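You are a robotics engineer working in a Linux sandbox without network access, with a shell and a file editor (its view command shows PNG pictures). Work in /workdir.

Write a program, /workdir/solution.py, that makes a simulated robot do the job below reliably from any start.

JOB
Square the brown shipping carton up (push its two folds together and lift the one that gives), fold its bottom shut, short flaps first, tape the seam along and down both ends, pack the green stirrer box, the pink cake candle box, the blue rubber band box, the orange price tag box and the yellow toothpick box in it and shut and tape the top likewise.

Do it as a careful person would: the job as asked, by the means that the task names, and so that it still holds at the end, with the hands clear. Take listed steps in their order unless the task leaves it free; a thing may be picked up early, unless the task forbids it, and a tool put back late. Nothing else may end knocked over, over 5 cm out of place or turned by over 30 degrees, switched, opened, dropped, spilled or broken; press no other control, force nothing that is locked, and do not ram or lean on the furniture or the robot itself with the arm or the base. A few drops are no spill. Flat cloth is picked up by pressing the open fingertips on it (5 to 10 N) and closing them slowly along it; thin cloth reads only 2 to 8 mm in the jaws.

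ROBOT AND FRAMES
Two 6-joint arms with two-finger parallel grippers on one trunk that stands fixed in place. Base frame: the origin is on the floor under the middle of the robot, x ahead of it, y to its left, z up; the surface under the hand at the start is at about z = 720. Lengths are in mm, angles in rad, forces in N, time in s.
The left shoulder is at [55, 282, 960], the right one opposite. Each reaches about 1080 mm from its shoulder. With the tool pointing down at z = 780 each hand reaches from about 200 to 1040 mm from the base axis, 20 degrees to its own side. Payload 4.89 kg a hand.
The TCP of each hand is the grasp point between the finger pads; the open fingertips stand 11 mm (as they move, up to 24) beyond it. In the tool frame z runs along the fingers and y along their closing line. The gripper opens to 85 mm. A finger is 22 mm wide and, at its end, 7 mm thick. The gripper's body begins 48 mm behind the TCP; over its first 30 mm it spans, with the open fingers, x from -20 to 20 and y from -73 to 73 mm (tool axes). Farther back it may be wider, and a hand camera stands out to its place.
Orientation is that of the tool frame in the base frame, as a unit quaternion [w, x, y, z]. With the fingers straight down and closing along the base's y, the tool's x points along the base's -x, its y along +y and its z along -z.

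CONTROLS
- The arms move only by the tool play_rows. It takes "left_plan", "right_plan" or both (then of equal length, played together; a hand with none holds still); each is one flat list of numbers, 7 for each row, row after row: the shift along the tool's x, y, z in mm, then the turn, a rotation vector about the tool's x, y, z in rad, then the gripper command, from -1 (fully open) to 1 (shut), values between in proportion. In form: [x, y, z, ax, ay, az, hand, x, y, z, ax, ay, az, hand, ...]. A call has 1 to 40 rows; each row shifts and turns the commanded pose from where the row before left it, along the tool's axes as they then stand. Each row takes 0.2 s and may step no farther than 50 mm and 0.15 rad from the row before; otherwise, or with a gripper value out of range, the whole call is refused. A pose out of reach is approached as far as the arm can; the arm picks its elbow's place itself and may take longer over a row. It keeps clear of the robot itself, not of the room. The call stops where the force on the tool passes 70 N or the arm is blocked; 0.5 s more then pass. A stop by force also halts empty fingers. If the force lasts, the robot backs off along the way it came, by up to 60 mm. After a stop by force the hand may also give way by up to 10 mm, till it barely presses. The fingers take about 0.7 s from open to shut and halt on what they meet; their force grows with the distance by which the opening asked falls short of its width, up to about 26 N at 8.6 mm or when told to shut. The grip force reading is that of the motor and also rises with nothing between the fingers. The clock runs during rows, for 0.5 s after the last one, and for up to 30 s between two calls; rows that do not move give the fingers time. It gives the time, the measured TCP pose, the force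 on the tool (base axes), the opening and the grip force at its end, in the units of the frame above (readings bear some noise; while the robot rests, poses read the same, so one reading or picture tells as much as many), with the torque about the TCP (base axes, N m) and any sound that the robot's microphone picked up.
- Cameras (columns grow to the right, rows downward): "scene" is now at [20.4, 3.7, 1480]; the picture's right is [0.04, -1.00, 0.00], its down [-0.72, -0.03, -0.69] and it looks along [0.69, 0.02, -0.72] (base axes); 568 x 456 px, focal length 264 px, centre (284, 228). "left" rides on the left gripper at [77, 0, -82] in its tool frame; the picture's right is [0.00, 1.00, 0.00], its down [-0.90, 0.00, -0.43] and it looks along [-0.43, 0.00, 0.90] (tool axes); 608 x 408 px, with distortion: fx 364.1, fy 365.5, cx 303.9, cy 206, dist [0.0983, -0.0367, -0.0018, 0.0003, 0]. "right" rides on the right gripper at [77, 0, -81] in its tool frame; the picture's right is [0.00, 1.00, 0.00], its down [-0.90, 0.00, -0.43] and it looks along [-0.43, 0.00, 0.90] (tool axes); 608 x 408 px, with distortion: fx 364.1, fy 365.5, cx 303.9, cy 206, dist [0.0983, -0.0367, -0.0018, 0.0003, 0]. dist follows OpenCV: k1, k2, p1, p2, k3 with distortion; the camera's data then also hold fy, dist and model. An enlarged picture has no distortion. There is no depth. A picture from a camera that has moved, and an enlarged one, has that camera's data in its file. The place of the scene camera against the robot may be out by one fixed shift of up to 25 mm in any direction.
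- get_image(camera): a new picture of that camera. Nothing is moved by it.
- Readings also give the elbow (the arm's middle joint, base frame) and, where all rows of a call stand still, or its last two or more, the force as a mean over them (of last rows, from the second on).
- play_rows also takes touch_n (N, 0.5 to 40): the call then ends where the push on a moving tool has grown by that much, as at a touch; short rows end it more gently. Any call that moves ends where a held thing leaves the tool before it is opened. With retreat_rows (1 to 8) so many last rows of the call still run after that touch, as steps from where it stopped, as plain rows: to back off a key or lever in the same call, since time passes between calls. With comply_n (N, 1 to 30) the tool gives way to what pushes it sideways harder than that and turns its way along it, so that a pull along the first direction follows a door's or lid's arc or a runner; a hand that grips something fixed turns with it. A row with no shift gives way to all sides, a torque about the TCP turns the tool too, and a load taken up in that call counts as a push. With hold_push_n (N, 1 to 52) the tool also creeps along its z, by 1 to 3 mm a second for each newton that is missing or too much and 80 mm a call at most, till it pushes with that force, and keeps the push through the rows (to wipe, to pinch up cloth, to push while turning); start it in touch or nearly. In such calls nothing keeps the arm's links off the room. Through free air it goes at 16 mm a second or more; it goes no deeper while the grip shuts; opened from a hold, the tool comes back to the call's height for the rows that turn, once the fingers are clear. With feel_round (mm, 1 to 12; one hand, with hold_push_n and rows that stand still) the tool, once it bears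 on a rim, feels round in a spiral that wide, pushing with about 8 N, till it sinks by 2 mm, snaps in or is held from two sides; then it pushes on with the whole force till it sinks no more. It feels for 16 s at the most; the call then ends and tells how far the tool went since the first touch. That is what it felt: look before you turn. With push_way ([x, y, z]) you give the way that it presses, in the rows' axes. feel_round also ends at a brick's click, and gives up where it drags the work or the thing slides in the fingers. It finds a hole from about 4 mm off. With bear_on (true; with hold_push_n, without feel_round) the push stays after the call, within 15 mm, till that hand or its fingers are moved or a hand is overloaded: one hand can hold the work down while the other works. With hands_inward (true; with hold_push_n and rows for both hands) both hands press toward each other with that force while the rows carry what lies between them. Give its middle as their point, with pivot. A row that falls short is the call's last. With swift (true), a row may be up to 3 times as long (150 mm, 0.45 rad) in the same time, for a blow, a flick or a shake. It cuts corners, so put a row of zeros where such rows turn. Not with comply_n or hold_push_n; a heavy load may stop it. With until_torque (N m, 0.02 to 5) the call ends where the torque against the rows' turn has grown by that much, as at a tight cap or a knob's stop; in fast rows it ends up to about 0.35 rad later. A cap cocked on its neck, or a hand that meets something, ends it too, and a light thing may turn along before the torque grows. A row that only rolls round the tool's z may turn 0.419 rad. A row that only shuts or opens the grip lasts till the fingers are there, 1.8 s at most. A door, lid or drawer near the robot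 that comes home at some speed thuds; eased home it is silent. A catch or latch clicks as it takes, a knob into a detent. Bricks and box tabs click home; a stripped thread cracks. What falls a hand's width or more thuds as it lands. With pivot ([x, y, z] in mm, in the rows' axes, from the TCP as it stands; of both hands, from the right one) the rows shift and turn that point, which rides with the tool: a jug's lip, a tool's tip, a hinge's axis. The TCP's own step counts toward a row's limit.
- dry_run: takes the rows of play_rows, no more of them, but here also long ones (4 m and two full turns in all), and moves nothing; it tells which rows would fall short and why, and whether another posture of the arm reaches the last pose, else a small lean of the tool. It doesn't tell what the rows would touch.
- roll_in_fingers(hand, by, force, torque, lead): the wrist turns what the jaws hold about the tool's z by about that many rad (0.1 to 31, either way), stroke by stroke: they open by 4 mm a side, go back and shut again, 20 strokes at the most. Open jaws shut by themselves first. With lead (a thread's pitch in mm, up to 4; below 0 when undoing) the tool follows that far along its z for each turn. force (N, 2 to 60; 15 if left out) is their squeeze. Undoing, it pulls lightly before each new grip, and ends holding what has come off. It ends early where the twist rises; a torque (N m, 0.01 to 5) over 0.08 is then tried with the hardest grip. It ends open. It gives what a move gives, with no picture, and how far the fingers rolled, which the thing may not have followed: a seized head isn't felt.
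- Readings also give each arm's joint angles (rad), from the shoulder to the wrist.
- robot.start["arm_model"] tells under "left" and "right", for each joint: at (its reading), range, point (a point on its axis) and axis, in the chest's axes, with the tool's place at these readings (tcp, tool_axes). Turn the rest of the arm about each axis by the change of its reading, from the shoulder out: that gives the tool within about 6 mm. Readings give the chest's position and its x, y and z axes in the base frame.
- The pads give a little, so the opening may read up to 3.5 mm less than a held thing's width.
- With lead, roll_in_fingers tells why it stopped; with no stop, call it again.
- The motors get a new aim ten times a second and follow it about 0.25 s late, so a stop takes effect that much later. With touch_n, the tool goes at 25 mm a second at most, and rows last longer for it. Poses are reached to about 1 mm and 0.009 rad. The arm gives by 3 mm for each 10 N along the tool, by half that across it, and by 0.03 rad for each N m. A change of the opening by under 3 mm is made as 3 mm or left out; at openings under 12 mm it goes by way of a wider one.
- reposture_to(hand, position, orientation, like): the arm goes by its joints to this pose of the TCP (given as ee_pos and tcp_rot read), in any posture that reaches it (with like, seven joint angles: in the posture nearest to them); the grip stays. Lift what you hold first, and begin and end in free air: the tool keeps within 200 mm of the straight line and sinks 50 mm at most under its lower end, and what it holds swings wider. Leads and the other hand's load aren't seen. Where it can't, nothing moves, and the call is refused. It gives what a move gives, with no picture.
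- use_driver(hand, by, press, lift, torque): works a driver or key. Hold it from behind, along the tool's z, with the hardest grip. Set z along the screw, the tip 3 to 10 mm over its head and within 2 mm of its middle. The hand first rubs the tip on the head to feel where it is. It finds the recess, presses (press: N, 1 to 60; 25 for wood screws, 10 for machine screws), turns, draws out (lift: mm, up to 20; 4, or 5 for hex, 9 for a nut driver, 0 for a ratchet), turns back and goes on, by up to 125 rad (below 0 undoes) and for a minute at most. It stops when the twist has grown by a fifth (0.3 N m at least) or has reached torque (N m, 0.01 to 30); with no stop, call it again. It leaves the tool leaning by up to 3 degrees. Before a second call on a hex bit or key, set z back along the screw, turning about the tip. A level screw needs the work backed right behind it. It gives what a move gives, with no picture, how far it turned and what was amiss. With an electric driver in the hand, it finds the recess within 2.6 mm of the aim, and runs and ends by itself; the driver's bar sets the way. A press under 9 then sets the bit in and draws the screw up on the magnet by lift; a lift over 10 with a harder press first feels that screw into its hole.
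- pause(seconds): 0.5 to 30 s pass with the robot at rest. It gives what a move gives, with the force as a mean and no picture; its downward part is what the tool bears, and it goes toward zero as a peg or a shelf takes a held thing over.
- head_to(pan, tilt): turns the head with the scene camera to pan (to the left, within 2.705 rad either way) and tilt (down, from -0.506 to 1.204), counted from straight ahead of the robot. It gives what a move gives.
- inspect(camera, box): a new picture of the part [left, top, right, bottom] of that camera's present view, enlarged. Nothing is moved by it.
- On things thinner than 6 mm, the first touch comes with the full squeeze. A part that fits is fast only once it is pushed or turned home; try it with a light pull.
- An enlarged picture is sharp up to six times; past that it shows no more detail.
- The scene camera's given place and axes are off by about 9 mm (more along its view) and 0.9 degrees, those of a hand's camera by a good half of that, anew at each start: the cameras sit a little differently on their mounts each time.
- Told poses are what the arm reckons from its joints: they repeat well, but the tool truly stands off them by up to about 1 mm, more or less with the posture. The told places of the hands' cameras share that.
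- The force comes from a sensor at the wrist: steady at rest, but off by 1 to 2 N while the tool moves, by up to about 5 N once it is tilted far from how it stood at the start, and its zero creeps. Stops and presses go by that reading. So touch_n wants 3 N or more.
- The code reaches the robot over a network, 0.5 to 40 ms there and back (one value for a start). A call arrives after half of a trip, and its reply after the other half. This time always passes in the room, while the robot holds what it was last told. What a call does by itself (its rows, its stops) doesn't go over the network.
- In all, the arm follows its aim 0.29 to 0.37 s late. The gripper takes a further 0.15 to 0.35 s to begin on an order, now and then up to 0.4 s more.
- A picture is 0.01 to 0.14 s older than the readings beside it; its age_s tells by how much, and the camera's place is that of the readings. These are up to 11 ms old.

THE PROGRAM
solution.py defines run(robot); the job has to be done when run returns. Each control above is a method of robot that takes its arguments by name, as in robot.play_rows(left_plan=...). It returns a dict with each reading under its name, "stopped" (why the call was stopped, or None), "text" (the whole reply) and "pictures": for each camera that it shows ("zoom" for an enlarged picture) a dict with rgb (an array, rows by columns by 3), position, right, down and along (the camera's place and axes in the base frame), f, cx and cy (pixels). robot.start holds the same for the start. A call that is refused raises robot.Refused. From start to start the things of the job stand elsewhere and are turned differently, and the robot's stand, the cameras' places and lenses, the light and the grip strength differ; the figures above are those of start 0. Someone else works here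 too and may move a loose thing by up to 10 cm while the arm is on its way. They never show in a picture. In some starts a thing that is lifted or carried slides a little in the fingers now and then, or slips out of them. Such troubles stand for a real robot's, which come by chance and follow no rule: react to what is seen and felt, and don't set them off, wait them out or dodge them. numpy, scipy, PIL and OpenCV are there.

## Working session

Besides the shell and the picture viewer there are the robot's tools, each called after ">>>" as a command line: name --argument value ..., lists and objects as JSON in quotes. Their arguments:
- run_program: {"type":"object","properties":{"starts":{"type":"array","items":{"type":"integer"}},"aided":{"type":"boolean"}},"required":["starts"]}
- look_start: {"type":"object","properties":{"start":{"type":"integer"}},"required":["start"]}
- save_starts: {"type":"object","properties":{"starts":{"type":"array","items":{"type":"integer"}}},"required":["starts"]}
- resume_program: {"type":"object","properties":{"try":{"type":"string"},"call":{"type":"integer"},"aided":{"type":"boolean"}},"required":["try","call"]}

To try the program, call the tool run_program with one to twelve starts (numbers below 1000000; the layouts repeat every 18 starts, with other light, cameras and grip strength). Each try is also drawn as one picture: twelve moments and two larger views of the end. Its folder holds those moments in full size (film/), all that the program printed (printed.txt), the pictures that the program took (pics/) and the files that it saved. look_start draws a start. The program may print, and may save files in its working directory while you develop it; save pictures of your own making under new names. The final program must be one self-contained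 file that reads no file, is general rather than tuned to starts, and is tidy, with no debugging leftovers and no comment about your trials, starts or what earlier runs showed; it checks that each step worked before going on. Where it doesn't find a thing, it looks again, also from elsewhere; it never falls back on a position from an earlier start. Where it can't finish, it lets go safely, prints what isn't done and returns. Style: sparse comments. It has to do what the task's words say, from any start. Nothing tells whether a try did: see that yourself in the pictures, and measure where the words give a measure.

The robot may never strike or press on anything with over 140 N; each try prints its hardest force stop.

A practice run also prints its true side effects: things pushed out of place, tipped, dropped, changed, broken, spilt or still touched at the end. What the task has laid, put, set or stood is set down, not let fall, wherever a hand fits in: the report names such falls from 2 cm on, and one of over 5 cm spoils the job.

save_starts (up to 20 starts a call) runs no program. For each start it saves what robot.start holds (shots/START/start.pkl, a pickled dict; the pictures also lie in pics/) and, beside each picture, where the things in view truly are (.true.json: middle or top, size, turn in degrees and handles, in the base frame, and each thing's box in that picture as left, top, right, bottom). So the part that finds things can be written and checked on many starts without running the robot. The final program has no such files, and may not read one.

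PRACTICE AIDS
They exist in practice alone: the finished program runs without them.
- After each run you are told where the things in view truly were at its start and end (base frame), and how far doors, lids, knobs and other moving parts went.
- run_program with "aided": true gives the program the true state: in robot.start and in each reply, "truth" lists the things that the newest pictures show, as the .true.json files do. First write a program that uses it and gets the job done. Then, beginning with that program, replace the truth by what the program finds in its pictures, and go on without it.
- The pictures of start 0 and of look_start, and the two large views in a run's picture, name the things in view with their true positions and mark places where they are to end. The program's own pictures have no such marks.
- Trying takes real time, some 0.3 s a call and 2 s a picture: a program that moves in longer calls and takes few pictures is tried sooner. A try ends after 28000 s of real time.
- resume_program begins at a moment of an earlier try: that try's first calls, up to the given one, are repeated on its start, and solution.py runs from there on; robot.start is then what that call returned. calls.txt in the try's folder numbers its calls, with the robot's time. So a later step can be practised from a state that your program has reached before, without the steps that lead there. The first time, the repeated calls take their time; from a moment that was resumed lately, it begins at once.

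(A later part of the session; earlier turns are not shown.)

View /tmp/m.png

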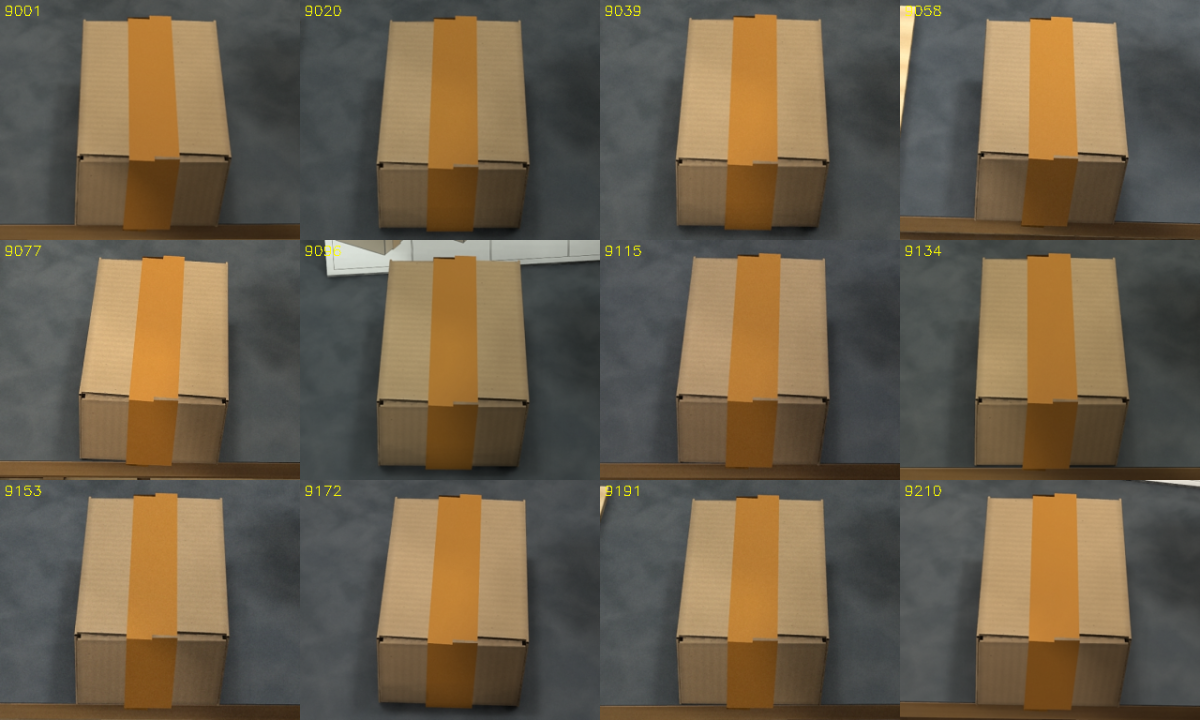

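View /tmp/far.png

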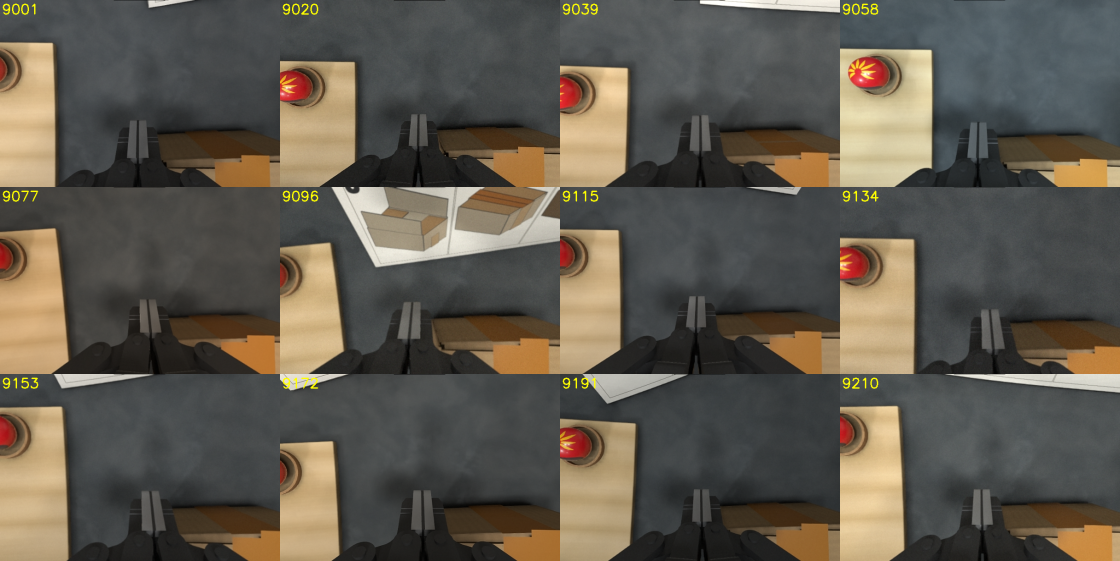

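View /tmp/inside.png

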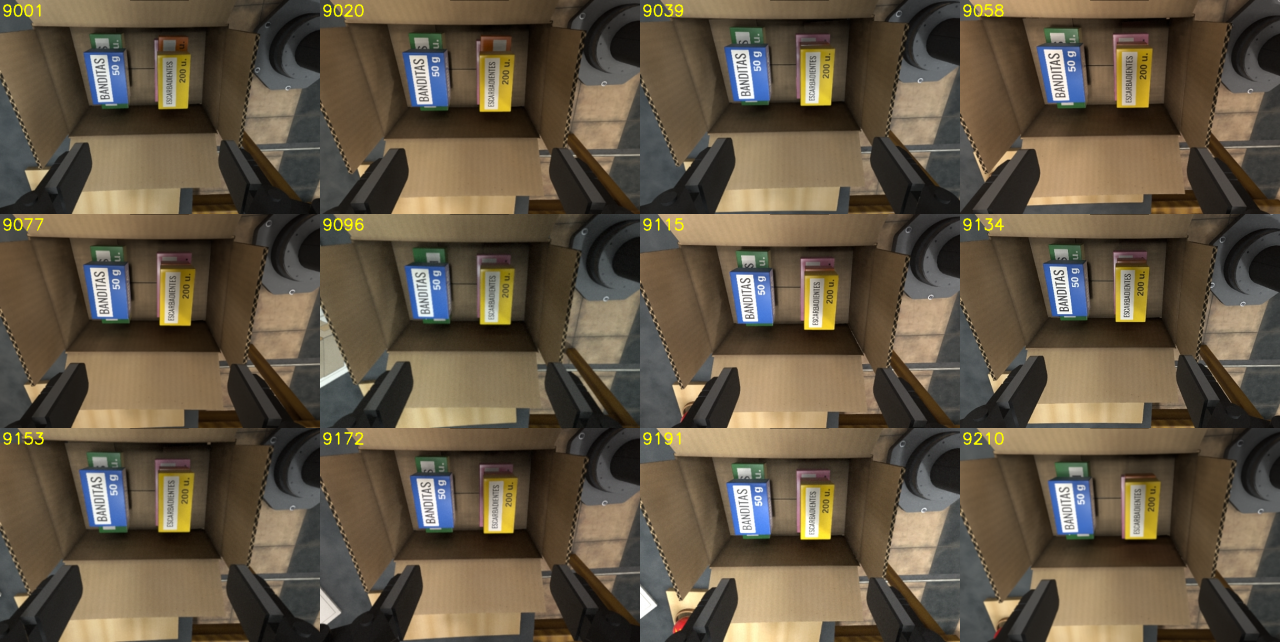

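```bash
cd /workdir; ls runs/067_start7242; cat runs/067_start7242/printed.txt; sed -n 135,150p runs/067_start7242/calls.txt | cut -c1-220; cat dev/devlog.py; cat dev/build.py; cat dev/tg.py
```

```text
calls.txt
film
film.png
pics
printed.txt
solution.py
Stopped: the tape gun was not found. Not done: tape the top, put the tape gun back.
135 208.5 s play_rows
136 209.7 s play_rows
137 212.3 s play_rows
138 213.6 s play_rows
139 214.4 s play_rows
140 216.5 s play_rows
141 218.3 s play_rows
142 219.2 s play_rows
143 220.0 s play_rows
144 220.0 s inspect
145 220.6 s inspect
146 224.7 s play_rows
147 225.7 s pause
148 225.7 s get_image
149 229.0 s play_rows
150 233.4 s play_rows


np.set_printoptions(precision=1, suppress=True, linewidth=200)
import sys, pickle, traceback
REC=[]; LOG=[]; STATE={}
def log(*a):
    f=lambda v:('%.2f'%v if abs(v)<1.01 else '%.1f'%v) if isinstance(v,(float,np.floating)) else str(v)
    LOG.append('%.0f '%STATE['job'].arms.now['t']+' '.join(map(f,a)))
def things(r):
    T=r.get('truth',[]); return T['things'] if isinstance(T,dict) else T
def note(job,*names):
    if not STATE.get('aided'): return ''
    job.eyes.scene([block(V(720,-70,820),np.eye(3),(300,420,240))],0)
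    T={t['name'].replace('brown shipping ',''):t for t in REC[-1]['truth']}; s=[]
    if 'carton' in T and 'carton back wall' in T: s.append('w %s y%.0f'%(((V(*T['carton']['centre'])+T['carton back wall']['centre'])/2).round().astype(int),wrap(T['carton']['yaw'])))
    for k,t in T.items():
        if 'now' in t and (abs(t['now'])>4) and k not in('carton right wall','carton left wall'): s.append('%s %.0f'%(''.join(w[0] for w in k.split()[1:]),t['now']))
        if any(n in k for n in names): s.append('%s %s y%.0f t%s'%(k[:6],[int(v) for v in t['centre']],t['yaw'],t['tilt']))
    return '| '+'; '.join(s)
class Spy:
    def __init__(s,robot): s.robot=robot
    def __getattr__(s,k):
        f=getattr(s.robot,k)
        if k not in('get_image','inspect'): return f
        def g(**kw):
            r=f(**kw); p=dict(next(iter(r['pictures'].values()))); p['rgb']=cv2.imencode('.png',p['rgb'])[1]
            fr=sys._getframe(1); names=[]
            while fr and len(names)<4: names.append(fr.f_code.co_name); fr=fr.f_back
            j=STATE.get('job'); STATE['aided']='truth' in r and NOTES
            REC.append(dict(tag='<'.join(n for n in names[1:] if n[0]!='<'),cam=kw['camera'],pic=p,truth=things(r),t=j.arms.now['t'] if j else 0,line=len(LOG),
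                poses={h:j.arms.pose(h) for h in HANDS} if j else None,fix=j.eyes.fix[kw['camera']].copy() if j else None))
            return r
        return g
_init=Job.__init__
def init(s,robot): _init(s,robot); STATE['job']=s
Job.__init__=init
_let=Job.let_go
def let(s): LOG.append(traceback.format_exc()[-700:]); note(s); _let(s)
Job.let_go=let
_run=run
def run(robot):
    try: MAIN(Spy(robot))
    except Exception: LOG.append(traceback.format_exc()); print(LOG[-1][-400:])
    open('log.txt','w').write('\n'.join(LOG)+'\n'); pickle.dump(REC,open('rec.pkl','wb'))
MAIN=_run; NOTES=True
# build.py dev [extra.py] | final
import sys,re
src=''.join(open('/workdir/dev/%s.py'%f).read() for f in ('core','sight','things','eyes','job'))
if sys.argv[1]=='dev': src+=''.join(open(f).read() for f in ['/workdir/dev/devlog.py']+sys.argv[2:])
else: src=re.sub(r'^ *log\(.*\n','',src,flags=re.M)
compile(src,'solution.py','exec'); open('/workdir/solution.py','w').write(src); print(len(src.splitlines()),'lines')
import sys,glob,time; sys.path.insert(0,'/workdir/dev'); import rec
src=''.join(open('/workdir/dev/%s.py'%f).read() for f in ('core','sight','things','eyes','job')); exec(src)
np.set_printoptions(precision=1,suppress=True)
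def log(*a): print('  ',*a)
ims=[]; n=int(sys.argv[2])
for d in sorted(glob.glob('/workdir/runs/%s_*'%sys.argv[1])):
    R=rec.load(d.split('/')[-1]); e=Eyes.__new__(Eyes); e.gain={}; e.fix={c:np.zeros(6) for c in ('scene','left','right')}
    for c in e.fix: e.view(c,{'pictures':{c:next(r for r in R if r['cam']==c)['pic']}})
    views=[View(r['pic'],r['fix'],e.gain[r['cam']]) for r in R[-n:][::-1]]
    t=time.time(); print(d[-4:]); F=[]; log=lambda *a:(print('  ',*a),F.append(a[2])); g=e.fallen_gun(views); print('   %.1f s'%(time.time()-t))
    for v in views:
        im=v.picture['rgb'].copy()
        if F:
            x=F[0]; f=Frame(Frame(x[:3],*x[3:])(*-HANDLE),*x[3:])
            P=[f(x,-18,0) for x in range(-152,-19,12)]+[f(37.5+51*cos(t),11.5+51*sin(t),24) for t in range(0,360,15)]+[f(141.5,-49,z) for z in(-24,0,24)]
            for u in v.project(np.array(P)): cv2.circle(im,(int(u[0]),int(u[1])),2,(0,255,0) if g else (0,255,255),-1)
            c=v.project(f.o); u,w=np.int32(np.clip(c-130,0,v.size-260)); im=im[w:w+260,u:u+260]
        ims.append(im)
rec.sheet(ims,6,240)
```

```bash
cd /workdir; cat dev/sight.py
```

```text
# ---------------------------------------------------------------- pictures

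class View:
    """A picture, its camera, the correction (mm, mrad) of that camera's mount, and its white balance."""

    def __init__(self, picture, fix, gain=1.):
        self.picture, self.fix = picture, fix
        self.rgb = rgb = np.float32(picture['rgb'] / 255 * gain)
        self.lab, self.hsv = cv2.cvtColor(rgb, cv2.COLOR_RGB2Lab), cv2.cvtColor(rgb, cv2.COLOR_RGB2HSV)
        self.warmth = np.log((rgb[..., 0] + 0.015) / (rgb[..., 2] + 0.015))
        self.size = V(*rgb.shape[1::-1])
        self.focal, self.centre = V(picture['f'], picture.get('fy', picture['f'])), V(picture['cx'], picture['cy']) - 0.5
        self.lens = V(*picture['dist']) if picture.get('dist') is not None else np.zeros(5)
        self.told = np.array([picture[k] for k in ('right', 'down', 'along')], float).T

    @property
    def eye(self):
        return self.picture['position'] + self.told @ self.fix[:3]

    @property
    def axes(self):
        return self.told @ Rotation.from_rotvec(self.fix[3:] / 1000).as_matrix()

    def project(self, points):
        x, y, z = np.moveaxis((points - self.eye) @ self.axes, -1, 0)
        x, y = x / np.maximum(z, 1), y / np.maximum(z, 1)
        k1, k2, p1, p2, k3 = self.lens
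        r2 = np.minimum(x * x + y * y, 1.5)
        k = 1 + r2 * (k1 + r2 * (k2 + r2 * k3))
        bent = x * k + 2 * p1 * x * y + p2 * (r2 + 2 * x * x), y * k + p1 * (r2 + 2 * y * y) + 2 * p2 * x * y
        return np.stack(bent, -1) * self.focal + self.centre

    def rays(self, pixels):
        flat = cv2.undistortPoints(((pixels - self.centre) / self.focal).reshape(-1, 1, 2), np.eye(3), self.lens)[:, 0]
        return np.c_[flat, np.ones(len(flat))] @ self.axes.T

    def back(self, pixels, level, axis=2):
        rays = self.rays(pixels)
        return self.eye + rays * ((level - self.eye[axis]) / rays[:, axis])[:, None]

    def inside(self, pixels, margin=2):
        return np.all((pixels > margin) & (pixels < self.size - 1 - margin), -1)

    def scale(self, point):
        """Pixels to the millimetre."""
        return self.focal[0] / ((point - self.eye) @ self.axes[:, 2])

    def mask(self, colour, glare=0.):
        hue, spread, saturation, value = COLOURS[colour]
        h, s, v = np.moveaxis(self.hsv, -1, 0)
        return np.uint8((abs(wrap(h - hue, 360)) < spread) & (s > saturation * (1 - glare)) & (v > value))

    def sample(self, image, pixels):
        grid = np.float32(pixels).reshape(len(pixels), -1, 2)
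        return cv2.remap(image, grid, None, cv2.INTER_LINEAR).reshape(pixels.shape[:-1] + image.shape[2:])

    def share(self, mask, points):
        return self.sample(np.float32(mask), self.project(points)[None]).mean()

    def blobs(self, colour, z, least):
        """Pixels of each patch of this colour that covers at least so many square millimetres at height z."""
        mask = cv2.morphologyEx(self.mask(colour), cv2.MORPH_OPEN, np.ones((2, 2), np.uint8))
        _, labels, stats, middles = cv2.connectedComponentsWithStats(cv2.dilate(mask, np.ones((5, 5), np.uint8)))
        found = []
        for i in np.argsort(-stats[:, 4]):
            if i and stats[i, 4] > 40 and self.rays(middles[i])[0, 2] < -0.1:
                pixels = np.argwhere((labels == i) & (mask > 0))[:, ::-1] - 0.5
                if len(pixels) > least * self.scale(self.back(middles[i], z)[0]) ** 2:
                    found.append(pixels)
        return found


# A shape is a list of blocks, each (middle, axes, half size).

def block(middle, axes, size):
    return middle, axes, V(*size) / 2


def corners(shape):
    signs = np.array(np.meshgrid(*[(-1, 1)] * 3)).reshape(3, -1).T
    return np.vstack([middle + (signs * half) @ axes.T for middle, axes, half in shape])


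def hidden(points, eye, shape):
    covered = np.zeros(len(points), bool)
    for middle, axes, half in shape:
        start, way = np.linalg.solve(axes, (points - middle).T).T, np.linalg.solve(axes, (eye - points).T).T
        ends = (V(-1, 1)[:, None, None] * np.maximum(half - 0.3, 0) - start) / (way + 1e-9)
        covered |= np.maximum(ends.min(0).max(1), 0) < ends.max(0).min(1)
    return covered


class Outline:
    """Points on the edges of a shape as one view shows them."""
    shows = any

    def __init__(self, view, shape, spacing=5.):
        self.view, rows = view, []
        for i, (middle, axes, half) in enumerate(shape):
            eye = np.linalg.solve(axes, view.eye - middle)
            for k in np.flatnonzero(half > 10):
                a, b = (k + 1) % 3, (k + 2) % 3
                for sa, sb in ((1, 1), (1, -1), (-1, 1), (-1, -1)):
                    facing = [s * eye[j] > half[j] for s, j in ((sa, a), (sb, b)) if half.all() or not half[j]]
                    if self.shows(facing):
                        t = np.linspace(-1, 1, int(2 * half[k] / spacing) + 2)[1:-1]
                        row = np.zeros((len(t), 5))
                        row[:, k], row[:, a], row[:, b], row[:, 3], row[:, 4] = t, sa, sb, i, k
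                        rows.append(row)
        rows = np.vstack(rows)
        self.local, self.block = rows[:, :3], rows[:, 3].astype(int)
        points = self.points(shape)
        self.pixels = view.project(points)
        along = view.project(points + np.array([s[1].T for s in shape])[self.block, rows[:, 4].astype(int)]) - self.pixels
        self.across = along[:, ::-1] * V(1, -1) / (np.linalg.norm(along, axis=1, keepdims=True) + 1e-9)
        self.across[np.sum((self.pixels - view.project(shape[0][0])) * self.across, 1) < 0] *= -1
        self.scale = view.scale(shape[0][0])
        self.keep(view.inside(self.pixels) & ~hidden(points, view.eye, shape))

    def keep(self, which):
        self.local, self.block = self.local[which], self.block[which]
        self.pixels, self.across = self.pixels[which], self.across[which]

    def points(self, shape):
        middles, axes, halves = (np.array(part)[self.block] for part in zip(*shape))
        return middles + np.einsum('nij,nj->ni', axes, self.local * halves)

    def steps(self, pixels, reach):
        """How sharply the colour changes across the edges, at half pixels to either side of these places."""
        offsets = np.arange(-reach - 1, reach + 1.1, 0.5)
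        grid = pixels[:, None, None] + offsets[:, None, None] * self.across[:, None, None]
        grid = grid + V(-2, -1, 0, 1, 2)[:, None] * (self.across[:, ::-1] * V(1, -1))[:, None, None]
        return offsets[2:-2], self.contrast(grid)

    def contrast(self, grid):
        colour = self.view.sample(self.view.lab, grid).mean(2)
        return np.linalg.norm(colour[:, 4:] - colour[:, :-4], axis=2)

    def snap(self, reach):
        """Moves the points onto the picture's edges within reach (mm) and drops those that find none."""
        self.asked = len(self.pixels)
        if not self.asked:
            return self
        reach = max(1.5, round(reach * self.scale))
        offsets, steps = self.steps(self.pixels, reach + 1)
        peaks = (steps[:, 1:-1] >= steps[:, :-2]) & (steps[:, 1:-1] > steps[:, 2:])
        worth = peaks * np.minimum(steps[:, 1:-1], 25) * np.exp(-0.5 * (offsets[1:-1] / reach) ** 2)
        best, n = worth.argmax(1) + 1, np.arange(len(steps))
        before, at, after = steps[n, best - 1], steps[n, best], steps[n, best + 1]
        shift = offsets[best] + 0.25 * (after - before) / np.maximum(2 * at - before - after, 1e-3)
        self.pixels = self.pixels + shift[:, None] * self.across
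        self.keep(worth.max(1) > 3)
        return self

    def misses(self, shape):
        return np.sum((self.view.project(self.points(shape)) - self.pixels) * self.across, 1)

    def found(self, shape, within=1.2):
        return np.sum(abs(self.misses(shape)) < max(1, within * self.scale))


class Silhouette(Outline):
    """The outer edges of a wooden block: lit or shaded, it is warmer in colour than the table."""

    def shows(self, facing):
        return sum(facing) == 1

    def contrast(self, grid):
        warmth = np.clip(self.view.sample(self.view.warmth, grid).mean(2), 0, 0.35)
        return 100 * np.maximum(warmth[:, :-4] - warmth[:, 4:] - 0.05, 0)


def search(model, x, views, span, turn, step=3.):
    """Tries the model (x, y, yaw, ...) on a grid of places and turns; returns where its edges show best."""
    x, best = V(*x), (-1, x)
    shifts = np.array(np.meshgrid(*[np.arange(-s, s + 0.1, step) for s in np.broadcast_to(span, 2)])).reshape(2, -1).T
    maps = []
    for view in views:
        soft = cv2.GaussianBlur(view.lab, (0, 0), max(0.8, 0.4 * step * view.scale(model(x)[0][0])))
        du, dv = cv2.Sobel(soft, -1, 1, 0), cv2.Sobel(soft, -1, 0, 1)
        sharp = np.array([np.linalg.norm(du * cos(t) + dv * sin(t), axis=2) for t in range(0, 180, 15)])
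        maps.append(np.tanh(sharp / 20) - np.tanh(np.roll(sharp, 6, 0) / 20) / 2)
    for yaw in np.linspace(-turn, turn, int(turn / 1.5) * 2 + 1):
        trial = x + np.r_[0, 0, yaw, np.zeros(len(x) - 3)]
        shape, score = model(trial), np.zeros(len(shifts))
        for view, sharp in zip(views, maps):
            line = Outline(view, shape, 10.)
            way = np.int32(np.round(np.degrees(np.arctan2(*line.across.T[::-1])) / 15)) % 12
            pixels = view.project(line.points(shape) + np.c_[shifts, np.zeros(len(shifts))][:, None])
            u, v = np.moveaxis(np.int32(np.clip(pixels + 0.5, 0, view.size - 1)), -1, 0)
            score += (sharp[way, v, u] * view.inside(pixels)).sum(1)
        trial[:2] += shifts[score.argmax()]
        best = max(best, (score.max(), trial), key=lambda b: b[0])
    return best[1]


def solve(misses, x, prior, spread):
    residual = lambda p: np.r_[misses(prior + p * spread), p]
    return prior + spread * least_squares(residual, (x - prior) / spread, loss='soft_l1', f_scale=0.5, max_nfev=25).x


def fit(model, x, spread, views, reaches=(4, 3, 2, 1.5), within=2.):
    """Draws the model onto the pictures' edges; returns its figures and the share of its edges that were found."""
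    prior = x = V(*x)
    for reach in reaches:
        lines = [Outline(view, model(x)).snap(reach) for view in views]
        misses = lambda p: np.concatenate([line.misses(shape) for shape in [model(p)] for line in lines])
        x = solve(misses, x, prior, V(*spread))
    return x, sum(line.found(model(x), within) for line in lines) / max(20, sum(line.asked for line in lines))
```

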